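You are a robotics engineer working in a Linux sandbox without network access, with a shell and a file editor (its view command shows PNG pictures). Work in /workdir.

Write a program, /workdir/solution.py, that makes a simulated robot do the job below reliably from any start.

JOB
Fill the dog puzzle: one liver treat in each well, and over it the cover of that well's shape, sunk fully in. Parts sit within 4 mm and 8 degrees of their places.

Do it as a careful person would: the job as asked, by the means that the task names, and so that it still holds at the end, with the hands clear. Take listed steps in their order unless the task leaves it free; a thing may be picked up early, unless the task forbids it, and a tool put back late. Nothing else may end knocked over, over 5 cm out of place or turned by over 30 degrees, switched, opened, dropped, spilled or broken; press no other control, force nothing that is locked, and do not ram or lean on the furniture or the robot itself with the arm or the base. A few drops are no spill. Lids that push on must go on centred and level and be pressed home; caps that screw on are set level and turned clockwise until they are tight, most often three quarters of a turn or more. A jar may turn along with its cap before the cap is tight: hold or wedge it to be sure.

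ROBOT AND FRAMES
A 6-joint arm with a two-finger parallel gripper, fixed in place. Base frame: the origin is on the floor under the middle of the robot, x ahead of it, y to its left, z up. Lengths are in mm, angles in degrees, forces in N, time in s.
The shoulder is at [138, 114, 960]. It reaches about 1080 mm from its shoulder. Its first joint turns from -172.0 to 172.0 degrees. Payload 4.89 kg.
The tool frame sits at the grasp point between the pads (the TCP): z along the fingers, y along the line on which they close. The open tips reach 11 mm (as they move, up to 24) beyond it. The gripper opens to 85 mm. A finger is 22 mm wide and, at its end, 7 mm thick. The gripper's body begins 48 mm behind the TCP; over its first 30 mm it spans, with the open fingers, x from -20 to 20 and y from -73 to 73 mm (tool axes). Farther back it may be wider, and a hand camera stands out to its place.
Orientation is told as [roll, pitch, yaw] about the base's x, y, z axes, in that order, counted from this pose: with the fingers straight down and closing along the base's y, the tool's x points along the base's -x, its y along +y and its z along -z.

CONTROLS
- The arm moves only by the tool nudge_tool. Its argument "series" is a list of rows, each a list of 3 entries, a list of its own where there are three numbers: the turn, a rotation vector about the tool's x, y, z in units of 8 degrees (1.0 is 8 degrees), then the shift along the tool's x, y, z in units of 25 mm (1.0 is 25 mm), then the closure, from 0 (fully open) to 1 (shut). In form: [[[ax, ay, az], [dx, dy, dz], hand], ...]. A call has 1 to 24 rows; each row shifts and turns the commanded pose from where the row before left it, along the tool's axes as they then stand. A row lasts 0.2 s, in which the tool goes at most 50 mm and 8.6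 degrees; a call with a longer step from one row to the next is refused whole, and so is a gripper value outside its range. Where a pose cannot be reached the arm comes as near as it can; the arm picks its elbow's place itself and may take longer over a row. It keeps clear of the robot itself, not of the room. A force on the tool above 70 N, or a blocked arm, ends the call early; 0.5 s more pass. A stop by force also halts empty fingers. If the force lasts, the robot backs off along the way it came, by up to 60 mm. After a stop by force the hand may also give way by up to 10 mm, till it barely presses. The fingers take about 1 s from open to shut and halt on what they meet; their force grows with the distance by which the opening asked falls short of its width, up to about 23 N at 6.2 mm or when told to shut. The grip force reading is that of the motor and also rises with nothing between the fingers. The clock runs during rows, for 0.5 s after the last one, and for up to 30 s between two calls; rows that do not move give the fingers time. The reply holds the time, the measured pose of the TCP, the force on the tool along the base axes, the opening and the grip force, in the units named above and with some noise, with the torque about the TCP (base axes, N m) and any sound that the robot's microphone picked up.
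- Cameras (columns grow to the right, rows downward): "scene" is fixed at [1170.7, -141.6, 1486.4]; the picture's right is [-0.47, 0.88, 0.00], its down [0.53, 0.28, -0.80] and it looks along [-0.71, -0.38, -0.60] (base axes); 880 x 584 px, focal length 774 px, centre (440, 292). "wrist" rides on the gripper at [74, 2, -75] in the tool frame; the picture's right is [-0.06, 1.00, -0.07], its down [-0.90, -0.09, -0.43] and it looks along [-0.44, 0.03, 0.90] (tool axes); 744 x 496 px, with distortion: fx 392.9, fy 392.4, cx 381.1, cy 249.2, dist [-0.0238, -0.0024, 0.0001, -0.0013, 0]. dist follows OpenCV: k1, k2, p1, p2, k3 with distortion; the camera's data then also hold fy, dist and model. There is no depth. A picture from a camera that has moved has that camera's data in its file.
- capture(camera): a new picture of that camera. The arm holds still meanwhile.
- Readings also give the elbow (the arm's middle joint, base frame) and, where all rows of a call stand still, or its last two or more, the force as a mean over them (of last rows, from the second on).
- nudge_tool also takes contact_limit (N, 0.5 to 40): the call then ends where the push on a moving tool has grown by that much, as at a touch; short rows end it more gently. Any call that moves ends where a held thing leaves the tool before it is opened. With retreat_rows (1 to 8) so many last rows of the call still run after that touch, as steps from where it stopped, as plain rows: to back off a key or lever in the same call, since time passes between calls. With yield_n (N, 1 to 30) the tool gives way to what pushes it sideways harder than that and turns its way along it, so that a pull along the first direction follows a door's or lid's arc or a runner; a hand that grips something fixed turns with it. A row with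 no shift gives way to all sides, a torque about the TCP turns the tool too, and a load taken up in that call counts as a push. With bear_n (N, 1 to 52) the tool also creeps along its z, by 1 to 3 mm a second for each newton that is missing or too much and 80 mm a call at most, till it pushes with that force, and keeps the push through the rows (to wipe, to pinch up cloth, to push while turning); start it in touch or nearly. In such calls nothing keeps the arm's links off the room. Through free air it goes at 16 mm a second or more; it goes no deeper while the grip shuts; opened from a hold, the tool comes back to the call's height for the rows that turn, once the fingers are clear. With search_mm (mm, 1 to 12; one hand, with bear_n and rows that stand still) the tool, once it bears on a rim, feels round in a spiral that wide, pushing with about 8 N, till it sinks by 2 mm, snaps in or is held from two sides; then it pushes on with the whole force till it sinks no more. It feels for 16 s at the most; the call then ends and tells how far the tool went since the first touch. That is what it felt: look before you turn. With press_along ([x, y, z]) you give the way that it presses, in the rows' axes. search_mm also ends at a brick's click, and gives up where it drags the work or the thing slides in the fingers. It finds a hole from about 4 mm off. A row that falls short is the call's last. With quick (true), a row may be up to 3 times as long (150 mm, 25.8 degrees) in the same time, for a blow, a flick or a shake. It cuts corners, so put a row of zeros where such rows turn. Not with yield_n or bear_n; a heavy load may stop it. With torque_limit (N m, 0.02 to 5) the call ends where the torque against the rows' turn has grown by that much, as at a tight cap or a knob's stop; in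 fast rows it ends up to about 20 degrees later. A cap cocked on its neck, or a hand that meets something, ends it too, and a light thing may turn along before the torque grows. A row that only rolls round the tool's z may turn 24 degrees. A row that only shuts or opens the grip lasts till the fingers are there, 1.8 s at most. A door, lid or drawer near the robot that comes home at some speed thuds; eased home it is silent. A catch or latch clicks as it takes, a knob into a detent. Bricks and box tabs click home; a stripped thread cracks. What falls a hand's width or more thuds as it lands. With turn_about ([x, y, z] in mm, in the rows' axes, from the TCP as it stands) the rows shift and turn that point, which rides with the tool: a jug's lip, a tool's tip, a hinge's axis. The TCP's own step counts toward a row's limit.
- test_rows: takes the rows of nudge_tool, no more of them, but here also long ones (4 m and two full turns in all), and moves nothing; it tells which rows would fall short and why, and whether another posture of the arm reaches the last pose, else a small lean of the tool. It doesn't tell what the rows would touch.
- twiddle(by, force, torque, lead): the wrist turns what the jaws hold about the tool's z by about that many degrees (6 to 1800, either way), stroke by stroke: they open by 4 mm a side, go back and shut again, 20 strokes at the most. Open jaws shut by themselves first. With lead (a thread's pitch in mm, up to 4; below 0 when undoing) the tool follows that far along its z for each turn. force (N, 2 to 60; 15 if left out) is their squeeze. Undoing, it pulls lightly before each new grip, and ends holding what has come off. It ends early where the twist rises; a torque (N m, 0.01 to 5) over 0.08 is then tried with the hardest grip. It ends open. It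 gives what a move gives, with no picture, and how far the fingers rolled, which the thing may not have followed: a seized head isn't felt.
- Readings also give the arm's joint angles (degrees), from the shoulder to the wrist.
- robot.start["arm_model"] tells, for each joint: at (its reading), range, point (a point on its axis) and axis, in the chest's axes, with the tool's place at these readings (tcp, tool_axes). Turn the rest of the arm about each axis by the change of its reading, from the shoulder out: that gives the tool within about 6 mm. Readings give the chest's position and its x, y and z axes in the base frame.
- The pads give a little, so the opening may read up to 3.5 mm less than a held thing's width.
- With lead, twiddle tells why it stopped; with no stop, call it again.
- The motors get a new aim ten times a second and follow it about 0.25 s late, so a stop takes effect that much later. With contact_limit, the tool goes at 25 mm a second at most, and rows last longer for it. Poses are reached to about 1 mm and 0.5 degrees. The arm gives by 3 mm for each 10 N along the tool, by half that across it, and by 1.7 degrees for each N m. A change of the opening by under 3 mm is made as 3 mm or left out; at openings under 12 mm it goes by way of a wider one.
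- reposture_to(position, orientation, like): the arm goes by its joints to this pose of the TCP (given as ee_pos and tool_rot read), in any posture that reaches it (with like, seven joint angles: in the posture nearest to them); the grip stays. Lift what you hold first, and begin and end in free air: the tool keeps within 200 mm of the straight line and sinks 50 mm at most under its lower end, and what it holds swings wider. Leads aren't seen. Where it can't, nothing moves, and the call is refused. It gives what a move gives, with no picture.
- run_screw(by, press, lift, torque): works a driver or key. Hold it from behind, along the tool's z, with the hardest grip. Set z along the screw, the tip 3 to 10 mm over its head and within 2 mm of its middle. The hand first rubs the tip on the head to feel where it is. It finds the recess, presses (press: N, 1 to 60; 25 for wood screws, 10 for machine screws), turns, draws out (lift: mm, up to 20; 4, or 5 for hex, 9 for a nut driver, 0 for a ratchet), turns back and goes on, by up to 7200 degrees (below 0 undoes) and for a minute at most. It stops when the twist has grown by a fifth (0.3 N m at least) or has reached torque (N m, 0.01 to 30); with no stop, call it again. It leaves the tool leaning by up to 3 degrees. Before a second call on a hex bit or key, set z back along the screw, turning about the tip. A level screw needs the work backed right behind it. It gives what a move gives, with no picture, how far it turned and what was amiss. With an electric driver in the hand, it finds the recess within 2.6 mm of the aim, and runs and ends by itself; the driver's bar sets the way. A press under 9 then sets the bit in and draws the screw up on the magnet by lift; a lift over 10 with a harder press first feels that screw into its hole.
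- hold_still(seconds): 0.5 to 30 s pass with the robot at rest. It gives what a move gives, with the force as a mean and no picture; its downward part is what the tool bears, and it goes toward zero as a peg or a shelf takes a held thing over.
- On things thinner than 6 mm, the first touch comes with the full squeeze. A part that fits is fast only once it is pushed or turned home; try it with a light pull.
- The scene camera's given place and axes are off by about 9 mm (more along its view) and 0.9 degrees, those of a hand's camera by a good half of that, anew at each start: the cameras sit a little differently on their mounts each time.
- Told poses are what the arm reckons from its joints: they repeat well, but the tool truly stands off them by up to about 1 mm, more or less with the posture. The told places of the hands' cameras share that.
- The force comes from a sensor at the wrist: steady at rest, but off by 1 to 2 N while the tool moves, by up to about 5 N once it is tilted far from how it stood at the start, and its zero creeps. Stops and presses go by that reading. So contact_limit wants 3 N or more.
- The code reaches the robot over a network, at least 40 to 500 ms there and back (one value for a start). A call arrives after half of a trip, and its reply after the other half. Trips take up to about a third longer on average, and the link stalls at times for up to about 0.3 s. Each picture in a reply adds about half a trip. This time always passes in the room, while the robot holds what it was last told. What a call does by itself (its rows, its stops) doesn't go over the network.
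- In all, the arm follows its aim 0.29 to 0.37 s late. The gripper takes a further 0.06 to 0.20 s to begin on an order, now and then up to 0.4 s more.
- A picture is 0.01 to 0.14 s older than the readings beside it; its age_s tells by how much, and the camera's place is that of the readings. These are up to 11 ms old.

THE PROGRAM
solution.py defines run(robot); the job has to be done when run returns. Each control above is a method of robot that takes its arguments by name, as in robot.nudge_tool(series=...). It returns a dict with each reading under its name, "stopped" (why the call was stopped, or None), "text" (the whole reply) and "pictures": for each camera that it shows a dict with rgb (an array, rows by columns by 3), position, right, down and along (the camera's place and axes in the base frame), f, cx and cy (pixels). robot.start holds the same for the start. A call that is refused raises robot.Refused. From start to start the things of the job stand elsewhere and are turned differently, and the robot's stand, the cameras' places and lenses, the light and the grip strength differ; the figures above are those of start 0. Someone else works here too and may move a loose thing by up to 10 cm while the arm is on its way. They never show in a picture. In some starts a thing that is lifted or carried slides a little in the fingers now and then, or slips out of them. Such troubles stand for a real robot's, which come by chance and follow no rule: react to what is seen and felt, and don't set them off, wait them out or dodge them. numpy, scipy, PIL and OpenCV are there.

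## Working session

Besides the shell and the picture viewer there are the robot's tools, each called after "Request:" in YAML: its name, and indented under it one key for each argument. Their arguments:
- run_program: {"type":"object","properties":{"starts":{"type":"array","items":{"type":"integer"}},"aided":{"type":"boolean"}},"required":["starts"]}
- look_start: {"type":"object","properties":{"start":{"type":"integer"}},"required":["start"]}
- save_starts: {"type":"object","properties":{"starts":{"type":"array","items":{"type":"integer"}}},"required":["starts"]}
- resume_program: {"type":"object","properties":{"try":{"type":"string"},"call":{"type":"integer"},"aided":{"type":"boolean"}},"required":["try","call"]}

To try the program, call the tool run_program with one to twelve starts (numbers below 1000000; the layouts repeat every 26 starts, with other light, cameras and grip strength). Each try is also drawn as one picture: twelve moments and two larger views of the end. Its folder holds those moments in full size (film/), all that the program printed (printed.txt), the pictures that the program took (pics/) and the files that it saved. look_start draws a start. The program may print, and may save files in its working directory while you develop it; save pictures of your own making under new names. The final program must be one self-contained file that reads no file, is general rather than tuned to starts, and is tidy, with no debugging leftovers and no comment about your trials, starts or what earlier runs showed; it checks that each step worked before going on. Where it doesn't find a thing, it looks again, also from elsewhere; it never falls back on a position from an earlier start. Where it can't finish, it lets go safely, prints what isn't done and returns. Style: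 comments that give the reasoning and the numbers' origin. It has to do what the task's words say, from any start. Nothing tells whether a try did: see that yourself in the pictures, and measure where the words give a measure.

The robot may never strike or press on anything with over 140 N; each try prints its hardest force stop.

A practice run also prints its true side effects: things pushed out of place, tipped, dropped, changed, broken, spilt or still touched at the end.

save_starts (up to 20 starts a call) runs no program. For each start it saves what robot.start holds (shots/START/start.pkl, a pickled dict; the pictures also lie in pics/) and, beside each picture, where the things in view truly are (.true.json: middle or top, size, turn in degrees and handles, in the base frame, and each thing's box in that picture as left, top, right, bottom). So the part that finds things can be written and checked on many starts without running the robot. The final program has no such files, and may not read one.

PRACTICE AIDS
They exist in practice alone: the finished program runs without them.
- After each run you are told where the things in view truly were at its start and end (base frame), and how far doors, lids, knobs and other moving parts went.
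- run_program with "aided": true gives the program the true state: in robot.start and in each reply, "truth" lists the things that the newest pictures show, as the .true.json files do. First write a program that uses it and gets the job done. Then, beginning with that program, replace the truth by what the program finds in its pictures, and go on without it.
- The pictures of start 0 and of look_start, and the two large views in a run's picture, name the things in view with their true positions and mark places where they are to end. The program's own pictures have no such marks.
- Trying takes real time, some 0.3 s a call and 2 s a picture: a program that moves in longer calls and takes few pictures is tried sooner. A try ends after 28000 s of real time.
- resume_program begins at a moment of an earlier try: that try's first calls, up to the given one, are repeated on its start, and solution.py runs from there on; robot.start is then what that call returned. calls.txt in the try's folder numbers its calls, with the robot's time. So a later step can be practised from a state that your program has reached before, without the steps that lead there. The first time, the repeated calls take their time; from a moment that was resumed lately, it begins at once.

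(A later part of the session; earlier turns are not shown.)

```bash
cd /workdir && sed -n 151,400p runs/025_start63/log.txt | grep -v " track \| at \| pit .* 0\.[0-9][0-9] TRUE" | cut -c1-260
```

```text
 494 c259 p106 held 0.89 [-0.04 0.07 0.03] [0.00 -0.01 0.00] TRUE [-2.00 0.10 1.40] dy-1 t0 0.19 14.40
 498 c260 p106 drop <-0.2 -0.9 14.2 y-90.1 t0.1>
 499 c261 p106 open 1.88 0.10
 504 c265 p108 pit hexagon 1.70 TRUE [-0.80 -0.10 1.30] dy4 t0
 504 c265 p108 result TRUE [-0.80 -0.10 1.30] dy4 t0
 554 c295 p122 survey True [<450.7 -595.7 773.9 y178.2 t0.1> [254.00 128.00]] [squ 0.59 [-0.00 -0.30 0.50] dy0 t0] [bon 0.58 [0.30 -0.10 -0.90] dy0 t0] [hou 0.57 [0.90 -0.50 -0.50] dy-0 t0] [rou 0.56 [0.90 -0.90 -0.40] dy0 t0] [hex 0.54 [0.50 -0.20 -0.20] dy0 
 584 c304 p126 odd 0.42 0.36 <505.4 -449.9 769.7 y64.2 t19.1>
 584 c304 p126 part treat 0.42 0.39 0.32 <505.3 -450.0 761.8 y62.1 t0.0> TRUE [0.70 0.00 0.70] dy1 t0
 584 c304 p126 SETBACK the treat is not where it seemed to be 22.40
 629 c333 p140 survey True [<451.2 -596.0 773.6 y178.2 t0.1> [254.00 128.00]] [bon 0.60 [-0.00 -0.00 -0.60] dy0 t0] [hex 0.57 [0.10 -0.30 0.20] dy0 t0] [rou 0.56 [0.50 -0.50 0.20] dy0 t0] [hea 0.56 [0.50 -0.50 -0.80] dy-0 t0] [hou 0.56 [0.80 -0.40 -0.60] dy-0 
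 661 c342 p144 odd 0.40 0.42 <507.0 -447.0 766.6 y65.1 t6.8>
 661 c342 p144 part treat 0.40 0.40 0.40 <505.7 -449.9 761.8 y63.5 t0.0> TRUE [0.30 -0.10 0.80] dy-1 t0
 661 c342 p144 SETBACK the treat is not where it seemed to be 22.40
 706 c371 p158 survey True [<451.1 -595.9 773.7 y178.2 t0.1> [254.00 128.00]] [bon 0.61 [-0.10 0.00 -0.80] dy0 t0] [hea 0.57 [0.40 -0.60 -0.70] dy-0 t0] [rou 0.56 [0.60 -0.70 -0.20] dy0 t0] [hou 0.55 [0.90 -0.70 -0.50] dy0 t0] [hex 0.55 [0.10 -0.40 0.30] dy0 t
 740 c380 p162 odd 0.46 0.31 <505.7 -450.3 773.4 y63.1 t2.8>
 740 c380 p162 part treat 0.46 0.48 0.39 <505.7 -449.7 761.9 y65.0 t0.0> TRUE [0.30 -0.30 0.60] dy-2 t0
 743 c382 p163 part treat 0.46 0.46 0.38 <505.8 -449.7 762.1 y64.4 t0.0> TRUE [0.20 -0.30 0.40] dy-1 t0
 743 c382 p163 grip 4.57 14.92 <507.5 -446.1 795.0 y64.4 t0.0> [-57.15 34.07 100.48 134.55 90.00 58.48] 0.00
 749 c384 p163 shut 2.68 0.00 [1.10 -0.20 0.50]
 750 c385 p163 shut -0.52 5.70 [1.20 0.30 0.70]
 752 c386 p163 deliver round 5.55 <458.1 -573.1 823.3 y72.8 t0.1>
 755 c388 p164 held 0.85 [-3.26 -0.00 5.12] [-0.00 -7.86 0.00] TRUE [1.00 2.80 4.10] dy0 t0 7.90 14.40
 755 c388 p164 SETBACK the treat has slid in the fingers 14.40
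 755 c388 p164 park <269.9 -664.2 806.4 y60.0 t6.0>
 762 c391 p164 open 8.18 0.10
 766 c394 p165 part treat 0.70 0.70 0.58 <266.4 -670.9 773.8 y60.1 t0.0> TRUE [-0.40 -0.10 0.80] dy-0 t0
 769 c396 p166 part treat 0.71 0.75 0.52 <266.4 -671.0 774.0 y59.8 t0.0> TRUE [-0.40 0.00 0.60] dy0 t0
 769 c396 p166 grip 4.80 14.92 <266.8 -670.4 809.6 y59.8 t6.0> [-82.59 39.09 90.13 133.98 93.66 37.45] 6.14
 776 c398 p166 shut 1.88 0.10 [0.80 -0.40 0.30]
 778 c399 p166 shut -0.52 5.40 [0.90 -0.20 0.30]
 779 c400 p166 deliver round 4.17 <457.1 -576.2 824.0 y72.8 t6.1>
 782 c402 p167 held 0.95 [-0.05 0.00 0.08] [-0.00 -0.00 0.00] TRUE [-0.30 -0.30 0.60] dy0 t6 5.81 14.40
 784 c404 p168 held 0.86 [-0.21 0.00 0.11] [-0.00 0.01 0.00] TRUE [0.20 0.20 0.80] dy0 t0 0.34 14.40
 788 c405 p168 drop <0.2 0.1 9.5 y-90.1 t0.2>
 789 c406 p168 open 2.28 0.20
 793 c410 p170 pit round 1.65 TRUE [-1.30 -1.40 1.10] dy10 t0
 793 c410 p170 result TRUE [-1.30 -1.40 1.10] dy10 t0
 838 c439 p184 survey True [<451.2 -595.9 773.9 y178.2 t0.1> [254.00 128.00]] [bon 0.60 [0.00 -0.10 -0.60] dy0 t0] [rou 0.57 [0.60 -0.50 0.60] dy0 t0] [hex 0.57 [0.30 -0.30 -0.80] dy0 t0] [hou 0.56 [0.80 -0.40 -0.40] dy-0 t0] [hea 0.56 [0.60 -0.40 -1.20] dy-0 
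 863 c444 p186 part treat 0.53 0.53 0.49 <388.9 -555.5 778.4 y77.0 t0.0> TRUE [1.10 -0.50 1.20] dy-0 t0
 870 c448 p188 odd 0.41 0.45 <390.6 -548.8 794.0 y78.2 t47.6>
 870 c448 p188 part treat 0.45 0.49 0.48 <390.6 -548.8 794.0 y78.2 t47.6> TRUE [2.00 -2.40 -12.10] dy-1 t0
 880 c451 p189 part treat 0.38 0.38 0.00 <157.2 -204.6 761.9 y89.1 t0.0> TRUE [27.80 -389.40 0.70] dy-12 t0
 880 c451 p189 SETBACK the treat is not where it seemed to be 22.80
 888 c455 p191 odd 0.51 0.47 <391.1 -549.6 799.1 y52.4 t34.8>
 888 c455 p191 part treat 0.51 0.35 0.38 <389.6 -555.6 778.4 y75.8 t0.0> TRUE [0.40 -0.40 1.10] dy1 t0
 888 c455 p191 SETBACK the treat already lies in a well 22.80
 938 c485 p205 survey True [<450.7 -595.7 774.0 y178.2 t0.1> [254.00 128.00]] [bon 0.58 [0.20 -0.10 -1.40] dy0 t0] [squ 0.58 [0.00 -0.30 0.90] dy0 t0] [hou 0.57 [1.00 -0.50 -0.40] dy-0 t0] [rou 0.57 [0.90 -0.80 -0.80] dy0 t0] [hex 0.53 [0.40 -0.20 -0.60] dy0 t
 959 c487 p206 SETBACK no treat was found 85.20
1002 c516 p220 survey True [<451.1 -595.8 773.5 y178.2 t0.1> [254.00 128.00]] [bon 0.61 [0.10 -0.10 -0.60] dy0 t0] [hex 0.57 [0.20 -0.40 -0.20] dy1 t0] [hea 0.57 [0.60 -0.80 -0.90] dy-0 t0] [rou 0.56 [0.70 -0.60 0.10] dy0 t0] [squ 0.55 [-0.00 -0.30 0.90] dy0 t
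1029 c521 p222 part treat 0.44 0.44 0.05 <156.3 -211.3 761.7 y-2.3 t0.0> TRUE [28.70 -382.70 0.80] dy-11 t0
1029 c521 p222 SETBACK the treat is not where it seemed to be 23.70
1080 c551 p236 survey True [<450.8 -595.6 773.9 y178.2 t0.1> [254.00 128.00]] [squ 0.59 [-0.40 -0.50 1.10] dy0 t0] [hou 0.57 [0.80 -0.80 -0.60] dy-0 t0] [bon 0.56 [0.30 -0.20 -1.50] dy0 t0] [rou 0.56 [0.90 -0.90 -1.20] dy0 t0] [hex 0.56 [0.30 -0.30 -0.10] dy0 
1105 c554 p237 out 29.94 <128.8 -911.0 1137.7 y90.1 t26.0>
1113 c558 p239 odd 0.31 0.34 <135.3 -1063.4 769.6 y22.5 t43.2>
1113 c558 p239 part treat 0.31 0.30 0.00 <135.0 -1045.0 761.6 y-5.3 t0.0> TRUE [50.00 451.00 0.90] dy-8 t0
1113 c558 p239 SETBACK the treat is not where it seemed to be 22.80
1124 c562 p241 odd 0.55 0.49 <395.4 -551.9 798.8 y82.3 t30.7>
1124 c562 p241 part treat 0.55 0.40 0.36 <389.7 -556.1 778.3 y75.3 t0.0> TRUE [0.30 0.10 1.20] dy2 t0
1124 c562 p241 SETBACK the treat already lies in a well 22.80
1128 c564 p242 part house 0.66 0.66 0.99 <345.5 -760.9 762.6 y-152.6 t0.4> TRUE [0.10 -0.10 -0.60] dy-0 t0
1131 c566 p243 part house 0.66 0.67 0.99 <345.4 -761.2 762.2 y-152.7 t0.1> TRUE [0.20 0.10 -0.10] dy-0 t0
1131 c566 p243 grip 14.40 14.92 <346.2 -759.1 802.0 y67.3 t18.0> [-75.66 50.43 74.35 139.36 100.65 35.67] 0.00
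1138 c568 p243 shut -0.12 22.90 [0.70 -0.50 -0.10]
1140 c569 p243 deliver house 6.24 <372.1 -621.2 837.5 y22.8 t18.1>
1143 c571 p244 held 0.64 [-0.45 0.34 0.70] [-0.14 0.18 0.04] TRUE [0.80 0.40 0.70] dy-0 t18 18.35 14.80
1143 c571 p244 pit house 1.61 TRUE [0.10 -0.30 1.10] dy1 t0
1145 c573 p245 held 0.62 [-0.07 0.07 0.62] [0.01 1.21 -0.60] TRUE [0.60 0.60 1.40] dy-1 t0 1.14 14.80
1148 c574 p245 sink <-0.1 0.5 -0.9 y0.0 t0.2> [1.30 -0.50 0.80]
1150 c575 p245 open 8.78 0.00
1151 c577 p246 check house 1 0.45 <-0.5 -0.3 0.4 y-0.1 t0.5> TRUE [0.90 0.10 0.50] dy-1 t0
1158 c579 p247 part heart 0.70 0.70 0.93 <637.0 -432.7 763.8 y101.0 t1.0> TRUE [0.60 -0.60 -1.80] dy0 t0
1161 c581 p248 part heart 0.68 0.68 0.95 <637.3 -432.6 763.0 y100.9 t1.0> TRUE [0.20 -0.80 -1.00] dy0 t0
1161 c581 p248 grip 9.60 14.92 <635.2 -432.0 802.3 y160.9 t13.0> [-49.96 39.57 93.69 144.39 83.23 -30.18] 2.32
1168 c583 p248 shut -0.52 23.10 [0.90 -0.60 0.30]
1170 c584 p248 deliver heart 4.87 <435.8 -643.8 836.6 y-137.2 t11.9>
1174 c586 p249 held 0.67 [-0.09 0.28 1.36] [0.07 1.47 -0.65] TRUE [-0.40 -0.40 0.20] dy-1 t13 13.74 14.40
1174 c586 p249 pit heart 1.68 TRUE [0.40 -0.60 0.90] dy3 t0
1176 c588 p250 held 0.63 [-0.12 0.06 0.46] [0.13 0.58 0.00] TRUE [-0.80 -1.00 0.40] dy-0 t1 2.16 14.40
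1180 c589 p250 sink <-0.3 0.6 -0.5 y-0.2 t0.4> [1.00 0.50 1.00]
1181 c590 p250 open 8.78 0.10
1183 c592 p251 check heart 1 0.53 <1.8 2.8 3.8 y-0.6 t3.2> TRUE [-0.20 -1.30 0.50] dy-1 t0
1188 c596 p253 check heart 2 0.46 <0.1 0.8 0.4 y-0.6 t0.7> TRUE [0.10 -1.20 0.60] dy-1 t0
1192 c598 p254 part bone 0.76 0.76 0.69 <241.0 -424.8 764.0 y6.7 t0.3> TRUE [-0.00 -0.10 -2.00] dy0 t0
1194 c600 p255 part bone 0.71 0.69 0.69 <240.9 -424.7 763.4 y6.7 t0.5> TRUE [0.10 -0.10 -1.40] dy0 t0
1194 c600 p255 grip -0.00 14.92 <241.0 -425.1 801.0 y-103.3 t0.5> [-83.75 16.71 128.79 145.00 90.09 -160.47] 0.00
1200 c602 p255 shut -0.12 22.70 [1.50 -0.30 0.10]
1202 c603 p255 deliver bone 0.67 <502.9 -663.6 834.5 y-127.2 t0.1>
1206 c605 p256 held 0.49 [-0.57 0.59 2.18] [-0.03 0.51 -0.12] TRUE [-0.30 -0.70 0.60] dy0 t0 0.26 14.80
1206 c605 p256 pit bone 1.66 TRUE [0.70 -0.90 1.00] dy-1 t0
1208 c607 p257 held 0.48 [-0.40 -0.23 0.78] [-0.01 0.73 -0.35] TRUE [-0.30 -1.20 1.70] dy-0 t1 1.50 14.80
1211 c608 p257 sink <0.4 -0.3 4.3 y179.9 t0.3> [1.10 0.10 -0.50]
1214 c609 p257 pressed {} <0.4 0.3 -1.4 y179.9 t0.4> [0.80 1.90 5.40]
1215 c610 p257 open 8.78 0.00
1217 c612 p258 check bone 1 0.54 <0.2 0.3 0.3 y0.2 t0.6> TRUE [-0.20 -0.90 0.80] dy0 t0
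1221 c614 p259 part hexagon 0.63 0.63 0.95 <663.0 -584.7 774.7 y5.8 t0.1> TRUE [0.00 -0.30 -0.70] dy0 t0
1224 c616 p260 part hexagon 0.62 0.62 0.92 <663.0 -584.7 774.9 y5.7 t0.1> TRUE [0.00 -0.40 -0.80] dy0 t0
1224 c616 p260 grip 9.60 14.92 <661.6 -585.2 814.2 y-154.2 t12.0> [-56.86 55.58 57.27 114.56 78.10 -82.42] 6.74
1231 c618 p260 shut -0.12 22.40 [1.60 0.10 -0.10]
1233 c619 p260 deliver hexagon 3.62 <388.1 -556.0 836.8 y-177.2 t11.9>
1235 c621 p261 held 0.67 [-0.52 0.42 0.97] [-0.18 1.10 0.45] TRUE [-1.20 -0.90 1.20] dy1 t12 13.03 14.80
1235 c621 p261 pit hexagon 1.61 TRUE [-0.70 -0.20 0.90] dy4 t0
1238 c623 p262 held 0.65 [0.24 -0.18 1.49] [-0.17 0.12 -1.32] TRUE [-0.80 -0.60 1.30] dy1 t1 1.47 14.40
1241 c624 p262 sink <-0.3 0.3 -0.4 y-179.6 t0.1> [2.40 -0.60 0.60]
1242 c625 p262 open 8.78 0.00
1244 c627 p263 check hexagon 1 0.53 <3.2 1.5 3.9 y-0.2 t3.4> TRUE [-0.70 -1.10 0.60] dy1 t0
1250 c631 p265 check hexagon 2 0.53 <0.3 0.6 0.3 y1.6 t0.3> TRUE [-0.10 -1.30 0.60] dy1 t0
1254 c633 p266 part round 0.71 0.71 0.96 <243.6 -563.2 774.9 y7.3 t0.2> TRUE [0.30 -0.80 -0.90] dy0 t0
1256 c635 p267 part round 0.67 0.64 0.97 <243.8 -563.2 774.7 y7.8 t0.7> TRUE [0.40 -0.90 -0.70] dy0 t0
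1256 c635 p267 grip -0.00 14.92 <243.4 -563.1 812.3 y-172.2 t0.7> [-85.33 28.26 107.39 135.83 89.32 -93.18] 0.00
1262 c637 p267 shut -0.12 23.10 [0.80 -0.30 0.20]
1264 c638 p267 SHOVED
1264 c638 p267 deliver round 0.07 <527.3 -601.2 835.0 y-151.2 t0.1>
1267 c640 p268 held 0.64 [-0.59 0.39 0.92] [-0.07 0.38 0.07] TRUE [-0.60 -0.70 0.40] dy0 t1 0.51 14.80
1270 c642 p269 held 0.65 [-0.09 0.00 0.42] [-0.04 -0.23 0.03] TRUE [-0.40 -0.80 1.30] dy0 t10 9.81 14.80
1274 c644 p270 held 0.62 [-0.19 -0.11 0.23] [-0.00 -0.18 0.02] TRUE [0.70 -0.70 1.30] dy0 t21 19.94 14.80
1274 c644 p270 refind 0.76 <75.0 -4.0 0.5 y-1.0 t0.0>
1274 c644 p270 SETBACK the puzzle is not where it was 14.80
1274 c644 p270 park <606.8 -520.2 813.9 y-80.0 t0.0>
1284 c647 p270 open 8.78 0.00
1302 c661 p276 survey False [<452.8 -595.8 774.1 y178.3 t0.1> [254.00 128.00]] [squ 0.61 [0.40 -0.80 -0.10] dy0 t0] [rou 0.61 [0.50 -0.80 -0.30] dy0 t0] [tre 0.44 [-0.10 -1.20 -14.20] dy1 t0] [tre 0.39 [-3.60 2.60 -11.40] dy-13 t0] [tre 0.34 [85.70 68.00 0.40]
1313 c664 p277 part round 0.74 0.74 0.97 <607.0 -520.6 774.9 y-2.7 t0.3> TRUE [0.10 -0.30 -0.80] dy0 t0
1316 c666 p278 part round 0.68 0.66 0.97 <606.7 -520.6 774.3 y-5.7 t0.5> TRUE [0.20 -0.30 -0.30] dy0 t0
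1316 c666 p278 grip -0.00 14.92 <606.9 -520.8 812.0 y-85.7 t0.5> [-53.81 46.31 74.15 119.98 90.03 -148.09] 0.00
1322 c668 p278 shut -0.12 23.10 [0.90 0.10 0.30]
1323 c669 p278 deliver round 0.06 <456.7 -576.6 836.1 y-97.2 t0.1>
1326 c671 p279 held 0.67 [-0.39 0.39 0.70] [0.01 -0.05 0.00] TRUE [0.50 -1.30 1.30] dy0 t1 0.33 14.80
1326 c671 p279 pit round 1.63 TRUE [-1.20 -1.30 1.20] dy10 t0
1328 c673 p280 held 0.65 [-0.09 -0.08 0.17] [0.01 0.07 0.00] TRUE [-0.50 -1.20 1.50] dy0 t1 0.33 14.80
1332 c674 p280 sink <-0.1 0.2 -0.7 y-180.0 t0.3> [1.30 0.00 0.60]
1333 c675 p280 open 8.78 0.00
1335 c677 p281 check round 1 0.60 <-0.0 0.5 -0.1 y2.1 t0.2> TRUE [-0.10 -1.40 0.60] dy0 t0
1339 c679 p282 part treat 0.29 0.29 0.00 <457.2 -577.8 797.5 y45.5 t0.0> TRUE [-1.20 -0.20 -17.90] dy37 t0
1339 c679 p282 SETBACK the treat is not where it seemed to be 23.70
1345 c681 p283 part treat 0.47 0.47 0.17 <185.4 -594.0 762.0 y78.1 t0.0> TRUE [-0.40 -0.00 0.60] dy-1 t0
1351 c685 p285 odd 0.45 0.45 <191.0 -595.9 769.2 y81.0 t39.1>
1351 c685 p285 part treat 0.45 0.42 0.28 <185.3 -594.3 762.0 y76.7 t0.0> TRUE [-0.30 0.30 0.60] dy0 t0
1354 c687 p286 part treat 0.46 0.51 0.27 <185.3 -594.2 762.0 y76.2 t0.0> TRUE [-0.30 0.20 0.50] dy1 t0
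1354 c687 p286 grip 7.57 14.92 <182.1 -593.4 795.1 y166.2 t6.0> [-88.80 32.45 103.15 134.04 95.79 -74.90] 1.85
1361 c689 p286 shut 2.68 0.00 [0.60 0.20 0.00]
1362 c690 p286 shut -0.52 4.50 [1.00 0.20 0.40]
1364 c691 p286 deliver square 7.56 <519.9 -596.1 824.1 y162.8 t6.1>
1368 c693 p287 held 0.93 [0.10 0.00 0.12] [-0.00 -0.04 0.00] TRUE [0.20 0.30 0.40] dy0 t0 0.14 14.40
1370 c695 p288 held 0.89 [0.01 0.00 -0.01] [0.00 0.01 -0.00] TRUE [0.60 -0.20 0.40] dy0 t0 0.17 14.40
1374 c696 p288 drop <0.4 0.6 11.4 y-89.9 t0.2>
1376 c697 p288 open 2.28 0.00
1380 c701 p290 pit square 1.66 TRUE [-0.90 -0.60 1.20] dy3 t0
1380 c701 p290 result TRUE [-0.90 -0.60 1.20] dy3 t0
1385 c704 p291 part square 0.59 0.59 0.93 <649.8 -659.1 773.4 y79.7 t0.7> TRUE [-0.80 -0.10 0.60] dy0 t0
1388 c706 p292 part square 0.61 0.63 0.94 <649.7 -658.8 773.8 y79.8 t0.0> TRUE [-0.70 -0.20 0.20] dy0 t0
1388 c706 p292 grip 14.40 14.92 <647.7 -657.6 813.7 y149.8 t18.0> [-59.35 56.50 60.52 132.90 81.33 -27.89] 0.00
1395 c708 p292 shut -0.12 22.70 [2.00 -0.90 1.50]
1396 c709 p292 deliver square 5.39 <522.1 -595.9 837.9 y142.9 t17.9>
1398 c711 p293 held 0.73 [-1.23 0.32 2.38] [1.41 -5.20 -0.42] TRUE [-0.70 -1.00 1.10] dy0 t12 12.93 14.80
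1398 c711 p293 pit square 1.78 TRUE [-1.20 -0.70 1.30] dy3 t0
1401 c713 p294 held 0.66 [-0.25 -0.07 0.70] [-0.12 0.80 -0.16] TRUE [-1.90 1.10 2.00] dy0 t6 4.43 14.80
1404 c714 p294 sink <-0.2 -0.2 5.3 y-89.8 t0.3> [2.10 -1.10 0.20]
1406 c715 p294 pressed {} <-0.9 -0.2 4.4 y-89.8 t0.4> [4.70 -0.60 6.40]
1406 c715 p294 deliver square 4.07 <522.1 -597.2 840.8 y142.2 t13.6>
1410 c718 p295 held 0.68 [2.33 -0.47 -2.11] [0.20 8.31 -0.93] TRUE [-0.90 -0.40 0.70] dy0 t19 22.37 14.40
1410 c718 p295 pit square 1.75 TRUE [-1.20 -0.50 1.10] dy3 t0
1412 c720 p296 held 0.67 [-0.78 0.14 1.47] [0.25 -0.32 -0.28] TRUE [-1.40 0.60 1.80] dy-1 t5 8.20 14.40
1416 c721 p296 sink <-0.8 0.3 -0.5 y-89.9 t0.3> [0.50 -0.70 -0.30]
1418 c722 p296 open 8.78 0.10
1419 c724 p297 check square 1 0.55 <0.8 0.1 0.2 y0.4 t0.3> TRUE [-1.20 -0.40 0.90] dy0 t0
1426 c728 p299 check bone 2 0.54 <0.9 0.8 0.2 y0.0 t0.7> TRUE [-1.20 -0.90 0.20] dy0 t0
1426 c728 p299 check heart 2 0.49 <0.3 0.5 0.4 y-0.2 t1.5> TRUE [0.10 -1.30 0.10] dy-1 t0
1426 c728 p299 check hexagon 2 0.46 <0.3 0.6 0.1 y1.3 t0.6> TRUE [-0.10 -1.20 0.00] dy1 t0
1426 c728 p299 check house 2 0.46 <0.3 0.4 4.4 y-0.4 t1.1> TRUE [0.30 -0.30 -0.10] dy-1 t0
1432 c732 p301 check house 2 0.39 <-1.1 -0.1 0.0 y-0.9 t0.9> TRUE [0.60 -0.20 0.40] dy-1 t0
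1432 c732 p301 SETBACK the house cover is not sunk in 23.70
1450 c745 p307 survey False [<452.7 -595.8 774.4 y178.3 t0.2> [254.00 128.00]] [hou 0.39 [-1.00 1.00 -4.30] dy-1 t0] [hou 0.32 [108.10 -360.60 28.00] dy163 t0] [hou 0.28 [218.30 179.20 27.60] dy-25 t0]
1460 c748 p308 part house 0.76 0.76 0.95 <369.2 -621.9 801.3 y162.5 t2.2> TRUE [0.20 -0.10 -3.30] dy-1 t0
1463 c750 p309 part house 0.66 0.65 0.94 <369.6 -621.9 798.9 y162.4 t1.3> TRUE [0.00 0.00 -0.90] dy-0 t0
1463 c750 p309 SETBACK the house already lies in a well 23.10
1469 c754 p311 check bone 2 0.53 <0.5 0.8 -0.3 y0.1 t0.6> TRUE [-1.00 -0.90 0.60] dy0 t0
1469 c754 p311 check heart 2 0.47 <0.3 0.4 0.0 y-0.2 t2.7> TRUE [0.30 -1.30 0.40] dy-1 t0
1469 c754 p311 check hexagon 2 0.44 <0.5 0.4 -0.6 y1.5 t0.6> TRUE [0.20 -1.20 0.30] dy1 t0
1469 c754 p311 check house 2 0.44 <0.5 0.4 3.2 y-0.4 t3.7> TRUE [0.50 -0.20 0.20] dy-1 t0
```

```bash
cd /workdir && cat src/40_find.py src/30_bench.py; cat dev/lib.py dev/t_show.py
```

```text
# ----------------------------------------------------------------------------------------------
# Finding the board and the loose parts.
# ----------------------------------------------------------------------------------------------
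# How each part typically stands out from the wood and table round it, in View.colour's channels.
TINT = {"house": (-0.31, -0.70, -0.75), "heart": (-0.21, 0.90, 0.15), "bone": (0.30, -0.10, -0.08),
        "hexagon": (-0.14, 0.19, -0.51), "round": (0.0, 0.10, 0.74), "square": (-0.36, -0.81, -0.03),
        TREAT: (-0.35, 0.30, 0.10)}
TINTED = 0.15       # likeness below which a thing has not got a part's colour
TREAT_SHOWS = 0.95  # treat_contrast is about 0.4 for an empty pit and 1.7 for a filled one
LEVEL = (5, 5, 0.4, 0.02, 0.02, 10)     # slack of a thing that lies flat at a known height
FREE = (5, 5, 3, 10, 10, 20)


def likeness(contrast, kind):
    """0 to 1. Brightness counts half, because shadows and glare change it."""
    d, tint = contrast * [0.5, 1, 1], np.array(TINT[kind]) * [0.5, 1, 1]
    along = np.maximum(d @ unit(tint), 0)
    return (np.minimum(along / (0.6 * np.linalg.norm(tint)), 1)
            * (along / (np.linalg.norm(d, axis=-1) + 1e-6)) ** 4)


def edge_field(colour, grain):
    """The edges of a flattened picture as complex numbers of size 0 to 1. They point at twice
    the angle of the gradient, so that a step up and a step down are the same."""
    edge = ((cv2.Sobel(colour, -1, 1, 0) + 1j * cv2.Sobel(colour, -1, 0, 1)) ** 2).sum(2) / 64
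    return edge / (abs(edge) + 6 * grain)


def outline_score(field, rim, cells_per_mm):
    """How much of an outline, in its best turn, the edges show round each cell."""
    half = int(40 * cells_per_mm)
    best = 0
    for yaw in range(0, 360, 10):
        points, normals = apply(yawed(yaw), rim.points), apply(yawed(yaw), rim.normals)
        column, row, _ = np.rint(points * cells_per_mm).astype(int).T + half
        model = np.zeros((2 * half + 1,) * 2, np.complex64)
        np.add.at(model, (row, column), (normals[:, 0] + 1j * normals[:, 1]) ** 2 / len(points))
        best = np.maximum(best, cv2.filter2D(field.real, -1, model.real)
                          + cv2.filter2D(field.imag, -1, model.imag))
    return best


def blobs(view, bench):
    """(strength, kind, point) of patches that have a part's colour and size."""
    cell = 2.5
    grid = level_grid(bench.on_tray(0, 0, TRAY_HEIGHT)[:3, 3], 460, cell)
    uv = view.project(grid)
    colour, shown = sample(view.colour, uv), view.shows(uv).astype(np.float32)
    # The background is the median over a hand's width; OpenCV wants 8 bits for that.
    packed = np.clip((colour - [4.4, 0.3, 0.3]) * 100 + 128, 0, 255).astype(np.uint8)
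    contrast = (packed.astype(np.float32) - cv2.medianBlur(packed, 45)) / 100
    found = []
    for kind in TINT:
        like = (likeness(contrast, kind) * shown).astype(np.float32)
        width, count = (5.0, 14) if kind == TREAT else (15.0, 3)
        score = (cv2.GaussianBlur(like, (0, 0), width / cell)
                 - 1.2 * cv2.GaussianBlur(like, (0, 0), 2.2 * width / cell))
        if kind == "bone":      # as pale as wood, china and glare, but with a telling outline
            field = edge_field(colour, view.grain) * shown
            score = 0.5 * score + outline_score(field, RIM[kind], 0.97 * bench.scale / cell)
        found += [(score[i], kind, grid[i]) for i in peaks(score, count, 4) if score[i] > 0.1]
    return found


def tint_of(views, part):
    """How much the colour at a part's pose is that of such a part."""
    inner, outer = (4, 20) if part.kind == TREAT else (14, 42)
    own = apply(part.pose, (inner * ring(16) + 11 * UP) * part.scale)
    around = part.middle + outer * ring(24)
    contrasts = [view.colour_at(own) - view.colour_at(around) for view in views]
    return likeness(np.median(contrasts, axis=0), part.kind)


def treat_contrast(view, seat):
    """A pit's floor is plain brown, but a treat in it shows lighter and redder on black. Only the
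    darkest of the ring round it counts, since a slanting view also shows the lit wall there."""
    middle, around = (sample(view.colour, view.project(apply(seat.pose, points[None] * seat.scale)))
                      for points in (3 * ring(12) + CUBE * UP, 10.5 * ring(24) + (CUBE + 2) * UP))
    return np.median(middle @ [1, 3, 0]) - np.percentile(around @ [1, 3, 0], 15)


def stance(eye, point, height, tilt=(0, 0, 0)):
    """The pose of a part whose middle is seen along that line of sight, if it lies at that height."""
    return pose(toward(point[None], eye, height + CUBE / 2)[0], turn(tilt)) @ pose(-CUBE / 2 * UP)


def stances(kind, eye, point, bench):
    """The usual ways for a part to lie, but for its turn."""
    top = bench.tray[2, 3]
    heights = [bench.table, bench.board_top]
    if bench.over_tray(stance(eye, point, top)[:3, 3]):
        depths = (0, RECESS, PIT_FLOOR - GRIP, PIT_FLOOR) if kind == TREAT else (0, RECESS)
        heights += [top - depth * bench.scale for depth in depths]
    result = [stance(eye, point, height) for height in heights]
    if kind != TREAT:       # across the board's edge
        result += [stance(eye, point, bench.board_top - 4, 19 * axis) for axis in ring(8)]
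    return result


def odd_stances(kind, eye, point, bench):
    """How a part may lie after a fall: on or against another, on its side or on its knob."""
    raised = np.array([0, 13]) + (-2 if kind == TREAT else 3)
    heights = raised + (bench.tray[2, 3] - 6 if bench.over_tray(point) else bench.board_top)
    tilts = (15, 35) if kind == TREAT else (20, 42, 65, 90, 115, 137, 158)
    turns = [tilt * axis for tilt in tilts for axis in ring(12)] + [(0, 0, 0)]
    turns += [] if kind == TREAT else [(180, 0, 0)]
    return [stance(eye, point, height, tilt) for height, tilt in product(heights, turns)]


def righted(kind, T, bench):
    """A nearly level cover looks much the same from both sides. Its knob is taken to point up,
    unless the plate then floats by about the knob's length."""
    down, up = sorted([T, T @ pose(PLATE * bench.scale * UP, turn([0, 180, 0]))], key=lambda T: T[2, 2])
    floats = bench.board and bench.fixed_distance(Part(kind, up, bench.scale).skin).min() > 15
    return down if floats else up


def locate(kind, views, starts, bench, radius=9, step=1.5):
    """The best fit of such a part near any of the given poses, however it is turned."""
    edges, scale = edges_of(kind), bench.scale
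    guesses = [T @ yawed(yaw) for T in starts for yaw in range(0, PERIOD[kind], 15)]
    fits = [refine(views, edges, T, scale, LEVEL if kind == TREAT and T[2, 2] > 0.99 else FREE)
            for T in slide(views, edges, guesses, scale, radius, 6 + len(starts) // 8, step=step)]
    if kind != TREAT:
        fits = [righted(kind, T, bench) if abs(T[2, 2]) > 0.9 else T for T in fits]
    return max((Part(kind, T, scale, agreement(views, edges, T, scale)) for T in fits), key=bench.credit)


def locate_held(view, held):
    """The part in the fingers. Between flat pads it can only slide along them, swing about the
    closing line, and spin about its knob; the less of that a fit needs, the likelier it is."""
    edges, axes, start = edges_of(held.kind), view.tool[:3, :3], view.tool @ held.pose
    if held.kind == TREAT:
        spins, slack = [0], (0.4, 0.1, 0.4, 0.05, 0.5, 0.05)
    else:
        spins, slack = [0] if held.kind == "round" else range(-16, 17, 8), (1, 1, 2, 0.3, 1, 3)
    pads = view.tool @ pose(16 * UP)
    guesses = [pads @ pose(rotation=turn([0, swing, 0])) @ inverse(pads) @ start @ yawed(spin)
               for swing, spin in product(range(-24, 25, 8), spins)]
    slid = slide([view], edges, guesses, held.scale, 8, keep=4, axes=axes.T[::2], step=1.0)
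    sagged = [shifted(start, -sag * UP) for sag in ((0,) if held.kind == TREAT else range(0, 9, 2))]
    fits = [refine([view], edges, T, held.scale, slack, (T, axes)) for T in sagged + slid]
    return max((Part(held.kind, inverse(view.tool) @ T, held.scale, agreement([view], edges, T, held.scale))
                for T in fits), key=lambda fit: fit.match - np.dot(gap(fit.pose, held.pose), (0.015, 0.005)))


def candidates(kind, leads, views, bench, known):
    """Fits of such a part at its strongest leads, apart from those on known things."""
    tried = []
    for _, _, point, eye in (lead for lead in leads if lead[1] == kind):
        if len(tried) == (24 if kind == TREAT else 6):
            break
        if any(part.distance(toward(point[None], eye, part.middle[2])) < 2 for part in known + tried):
            continue
        showing = sorted((view for view in views if view.sees(point + 10 * ring(4)).all()),
                         key=lambda view: view.range_to(point))[:4]
        if showing:
            part = locate(kind, showing, stances(kind, eye, point, bench), bench)
            part.match *= min(1, tint_of(showing, part) / (2 * TINTED))
            tried.append(part)
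    return tried


def find_parts(views, bench):
    """The loose parts that the pictures show, the covers first: their knobs look like treats.
    A cover that fits nowhere may lie askew, so its likeliest places are kept for a closer look."""
    leads = sorted(((strength, kind, point, view.camera[:3, 3]) for view in views
                    for strength, kind, point in blobs(view, bench)), key=lambda lead: -lead[0])
    parts, known = [], [bench.seat(name, name) for name in bench.covered]
    for kinds, count, least in ((set(WELLS) - bench.covered, 4, MAYBE / 3), ([TREAT], 10, MAYBE)):
        fits = [part for kind in kinds for part in candidates(kind, leads, views, bench, known)]
        for part in sorted(fits, key=lambda part: -part.match):
            same = [other for other in parts if other.kind == part.kind]
            if len(same) == count or (same and part.kind != TREAT and same[0].match > SURE):
                continue
            if part.match > least and all(other.distance(part.middle) > 4 for other in known):
                parts.append(part)
                known += [part] if part.match > FOUND else []
    return parts


def find_board(views, bench):
    """Pose and half sizes of the board: the rectangle of about 500 x 256 mm, turned by up to 30
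    degrees against the tray, along which the flattened pictures show the most edges."""
    cell = 2.0
    patch = level_grid(np.zeros(3), 380, cell)
    frame = bench.on_tray(0, 0, TRAY_HEIGHT)
    field, count = 0, 1
    for view in views:
        uv = view.project(apply(frame, patch))
        field = field + view.shows(uv) * edge_field(sample(view.colour, uv), view.grain)
        count = count + view.shows(uv)
    field, best = field / count, (0.12, None)
    for yaw in np.arange(-30, 30.1, 0.5):
        spin = cv2.getRotationMatrix2D(((len(patch) - 1) / 2,) * 2, yaw, 1)
        across = cv2.warpAffine((field * np.exp(-2j * np.radians(yaw))).real, spin, field.shape)
        ends, sides = cv2.blur(np.maximum(across, 0), (1, 115)), cv2.blur(np.maximum(-across, 0), (231, 1))
        for a, b in product(range(117, 134, 2), range(59, 70)):
            score = (ends[b:-b, 2 * a:] + ends[b:-b, :-2 * a]
                     + sides[2 * b:, a:-a] + sides[:-2 * b, a:-a]) / 4
            _, top, _, (column, row) = cv2.minMaxLoc(score)
            if top > best[0]:
                best = top, (frame @ yawed(yaw) @ pose(patch[row + b, column + a]),
                             cell * np.array([a, b]))
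    return best[1]


# ----------------------------------------------------------------------------------------------
# The bench: what is known to lie where, and how much room that leaves.
# ----------------------------------------------------------------------------------------------
COMPASS = ring(36)
TALL = 380.0        # above the table, what bottles and jars come up to
# Agreement of a fit: chance edges give about 0.3, a thing in plain view 0.6 to 0.9.
MAYBE, FOUND, SURE = 0.3, 0.42, 0.52


def slab(outline_distance, z, bottom, top):
    """Signed distance from a flat shape that reaches from bottom to top."""
    d, h = outline_distance, np.maximum(bottom - z, z - top)
    return np.hypot(np.maximum(d, 0), np.maximum(h, 0)) + np.minimum(np.maximum(d, h), 0)


class Part:
    """A treat or a cover, with how well the pictures bear out its pose (0 to 1)."""

    def __init__(self, kind, T, scale, match=1.0):
        self.kind, self.pose, self.scale, self.match = kind, T, scale, match

    @property
    def middle(self):
        return apply(self.pose, CUBE / 2 * self.scale * UP)

    @cached_property
    def skin(self):
        """Points on its surface."""
        if self.kind == TREAT:
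            points = (np.mgrid[-1:2, -1:2, 0:3].reshape(3, -1).T) * CUBE / 2
        else:
            rim = (RIM[self.kind].points - PLAY * RIM[self.kind].normals)[::3]
            points = np.vstack([rim, rim + PLATE * UP, KNOB_RADIUS * ring(8) + KNOB_TOP * UP])
        return apply(self.pose, points * self.scale)

    def distance(self, points):
        p = apply(inverse(self.pose), points) / self.scale
        x, y, z = np.moveaxis(p, -1, 0)
        if self.kind == TREAT:
            return self.scale * slab(rounded_box(x, y, CUBE / 2, CUBE / 2, CUBE_ROUNDING), z, 0, CUBE)
        return self.scale * np.minimum(slab(RIM[self.kind].distance(p) + PLAY, z, 0, PLATE),
                                       slab(np.hypot(x, y) - KNOB_RADIUS, z, 0, KNOB_TOP))


class Bench:
    def __init__(self, base):
        self.tray, self.scale = None, 1.0
        self.board = None               # pose and half sizes, once seen
        self.loose = []                 # parts that lie about
        self.filled, self.covered = set(), set()
        # Strange things, some of them glass, stand round the work and can't be mapped. So the
        # hand keeps to a convex yard round the robot's stand, the tray and the parts.
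        self.yard = COMPASS @ base + 400

    @property
    def board_top(self):
        return self.tray[2, 3] - TRAY_HEIGHT * self.scale

    @property
    def table(self):
        return self.board_top - BOARD

    @property
    def ceiling(self):
        """The height at which the hand and what it carries pass over everything in the yard."""
        return max([self.tray[2, 3] + 4] + [part.skin[:, 2].max() for part in self.parts]) + 16

    @property
    def parts(self):
        return ([part for part in self.loose if part.match > FOUND]
                + [self.seat(name, name) for name in self.covered])

    def on_tray(self, x, y, depth=0.0):
        return self.tray @ pose(np.array([x, y, -depth]) * self.scale)

    def seat(self, kind, well):
        """The part as it is to lie in that well."""
        return Part(kind, self.on_tray(*WELLS[well], PIT_FLOOR if kind == TREAT else RECESS),
                    self.scale)

    def well_of(self, part):
        """The well in which the part lies as it should, or None. A cover caught on the rim is
        tilted by 9 degrees or 4 mm high at least; a treat on top of another is 16 mm high."""
        aside, high, tilt = (6, 8, 30) if part.kind == TREAT else (3.5, 2.5, 5)
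        for well in WELLS if part.kind == TREAT else [part.kind]:
            off = inverse(self.seat(part.kind, well).pose) @ part.pose
            if np.hypot(*off[:2, 3]) < aside and abs(off[2, 3]) < high and angle(off[:3, 2], UP) < tilt:
                return well
        return None

    def credit(self, part):
        """A fit's match, less something if it floats or sinks in (a picture tells heights poorly)
        and if it lies upside down (without the faint edges of the knob, any cover fits better)."""
        clearance = self.fixed_distance(part.skin).min() if self.board else 0
        return (part.match - np.clip(0.015 * (abs(clearance) - 2), 0, 0.1 if clearance > 0 else 0.2)
                - 0.1 * (part.pose[2, 2] < -0.3))

    def over_tray(self, point):
        return TRAY.distance(apply(inverse(self.tray), point) / self.scale) < 10

    def tray_edges(self, eye):
        return tray_edges(eye, self.covered)

    def tray_distance(self, points):
        p = apply(inverse(self.tray), points) / self.scale
        z = p[..., 2]
        distance = slab(rounded_box(p[..., 0], p[..., 1], *TRAY_HALF, 16), z, -TRAY_HEIGHT, 0)
        for name, middle in WELLS.items():
            q = p[..., :2] - middle
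            hollow = np.minimum(slab(RIM[name].distance(q), z, -RECESS, 1e3),
                                slab(PIT.distance(q), z, -PIT_FLOOR, 1e3))
            distance = np.maximum(distance, -hollow)
        return distance * self.scale

    def off_board(self, points):
        """Signed distance from the board's outline."""
        T, half = self.board
        p = apply(inverse(T), points)
        return rounded_box(p[..., 0], p[..., 1], *half, 10)

    def fixed_distance(self, points):
        z = points[..., 2]
        board = slab(self.off_board(points), z, self.table, self.board_top) if self.board else np.inf
        return np.minimum(np.minimum(z - self.table, board), self.tray_distance(points))

    def distance(self, points):
        """Distance from the nearest thing on the bench."""
        return np.min([self.fixed_distance(points)] + [p.distance(points) for p in self.parts], axis=0)

    def claim_tray(self):
        outline = apply(self.tray, TRAY.points * self.scale)
        self.yard = np.maximum(self.yard, (outline @ COMPASS.T).max(0) + 30)

    def claim_part(self, part):
        self.yard = np.maximum(self.yard, COMPASS @ part.middle + 45)

    def trespass(self, points, radii=0.0):
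        """How far the points, or balls round them, stick out of the yard."""
        beyond = (points @ COMPASS.T - self.yard).max(-1)
        return max(0.0, (np.minimum(beyond, self.table + TALL - points[..., 2]) + radii).max())
import os,glob,pickle,json,time,sys
os.environ['OMP_NUM_THREADS']='1';os.environ['OPENBLAS_NUM_THREADS']='1'
for f in sorted(glob.glob('/workdir/src/[0-8]*.py')): exec(compile(open(f).read(),f,'exec'))
exec(open('/workdir/src/90_debug.py').read()); fmt=_fmt
def told_pose(r): return pose(r['ee_pos'],Rotation.from_euler('xyz',r['tool_rot'],degrees=True).as_matrix()@DOWN)
np.set_printoptions(suppress=True,linewidth=200,precision=2)
def yaw_of(T): return np.degrees(np.arctan2(T[1,0],T[0,0]))
def wrap(a,p=360): return (a+p/2)%p-p/2
def draw(pic,view,items,centre=None,half=100,out=400):
    im=np.ascontiguousarray(np.clip(pic['rgb'][...,::-1]*1.4,0,255).astype(np.uint8))
    if centre is None: k=1;o=np.zeros(2)
    else:
        k=out/(2*half);o=view.project(centre)-half
        im=cv2.warpAffine(im,np.array([[k,0,-k*o[0]],[0,k,-k*o[1]]]),(out,out),flags=cv2.INTER_CUBIC)
    for e,T,s in items:
        _,uv,_=view.outline(e,T,s)
        for p,ok in zip((uv-o)*k,view.shows(uv)): cv2.circle(im,tuple(np.rint(p*8).astype(int).tolist()),8,(255,255,0) if ok else (0,0,255),-1,cv2.LINE_AA,3)
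    return im
def load(s,run='005',verbose=False):
    d=pickle.load(open(f'/workdir/shots/{s}/start.pkl','rb'))
    L=[l for l in pickle.load(open(f'/workdir/runs/{run}_start{s}/log.pkl','rb')) if 'wrist' in l['pictures']]
    m=Mount(inverse(told_pose(d))@camera_pose(d['pictures']['wrist']))
    t=json.load(open(f'/workdir/shots/{s}/pics/000_scene.true.json'))['things']
    c=np.array(t[0]['centre']); c[2]=805
    v=View(L[0]['pictures']['wrist'],m)
    mt,T,sc=spot_tray(v,c,200,1)[0]
    V=[v]; T,sc=calibrate(V,T,sc,(8,6,4,3,2)); ag=[]
    for l in L:
        if l['tag']=='p':
            v=View(l['pictures']['wrist'],m); V.append(v)
            T,sc=calibrate(V,T,sc,(16,16,12,8,8,5,3) if len(V)<5 else (8,5,3))
    T,sc=calibrate(V,T,sc,(3,2,2,2))
    if verbose: print(s,round(mt,2),(T[:3,3]-[*t[0]['centre'][:2],t[0]['foot_top_z'][1]]),round(wrap(yaw_of(T)-t[0]['yaw']),2),round(sc*240-t[0]['size'][0],2),np.array([agreement([v],tray_edges,T,sc) for v in V]),(inverse(m.told)@m.true)[:3,3],turn_of((inverse(m.told)@m.true)[:3,:3]))
    return d,L,m,T,sc,t
def loadrun(name):
    K=pickle.load(open(f'/workdir/runs/{name}/keep.pkl','rb')); c=[k for k in K if k['tag']=='cal'][-1]
    m=Mount.__new__(Mount); m.__dict__.update(c.get('mount',c)); P={k['n']:k for k in K if k['tag']=='pic'}
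    def get(n):
        p=dict(P[n]['pic']); p['rgb']=cv2.imdecode(p['rgb'],-1); return p,View(p,m,P[n]['opening'])
    b=Bench(np.array([60,0,960.])); b.tray=c['tray']; b.scale=c['scale']
    return K,b,get
def sheet(ims,n,name='a'):
    ims=ims+[ims[0]*0]*(-len(ims)%n); cv2.imwrite(f'/workdir/pics/{name}.png',np.vstack([np.hstack(ims[i:i+n]) for i in range(0,len(ims),n)]))
from lib import *
ims=[]
for a in sys.argv[1:]:
    r,ns=a.split(':'); K,b,get=loadrun(r)
    for n in ns.split(','):
        p,v=get(int(n)); im=cv2.resize(draw(p,v,[]),None,fx=.66,fy=.66,interpolation=cv2.INTER_AREA); cv2.putText(im,r+' '+n,(5,15),0,.5,(0,255,255)); ims.append(im)
sheet(ims,3)
```

```bash
cd /workdir/dev && python3 t_show.py 025_start63:56,57,64,65,283,286
```

```text
(no output)
```

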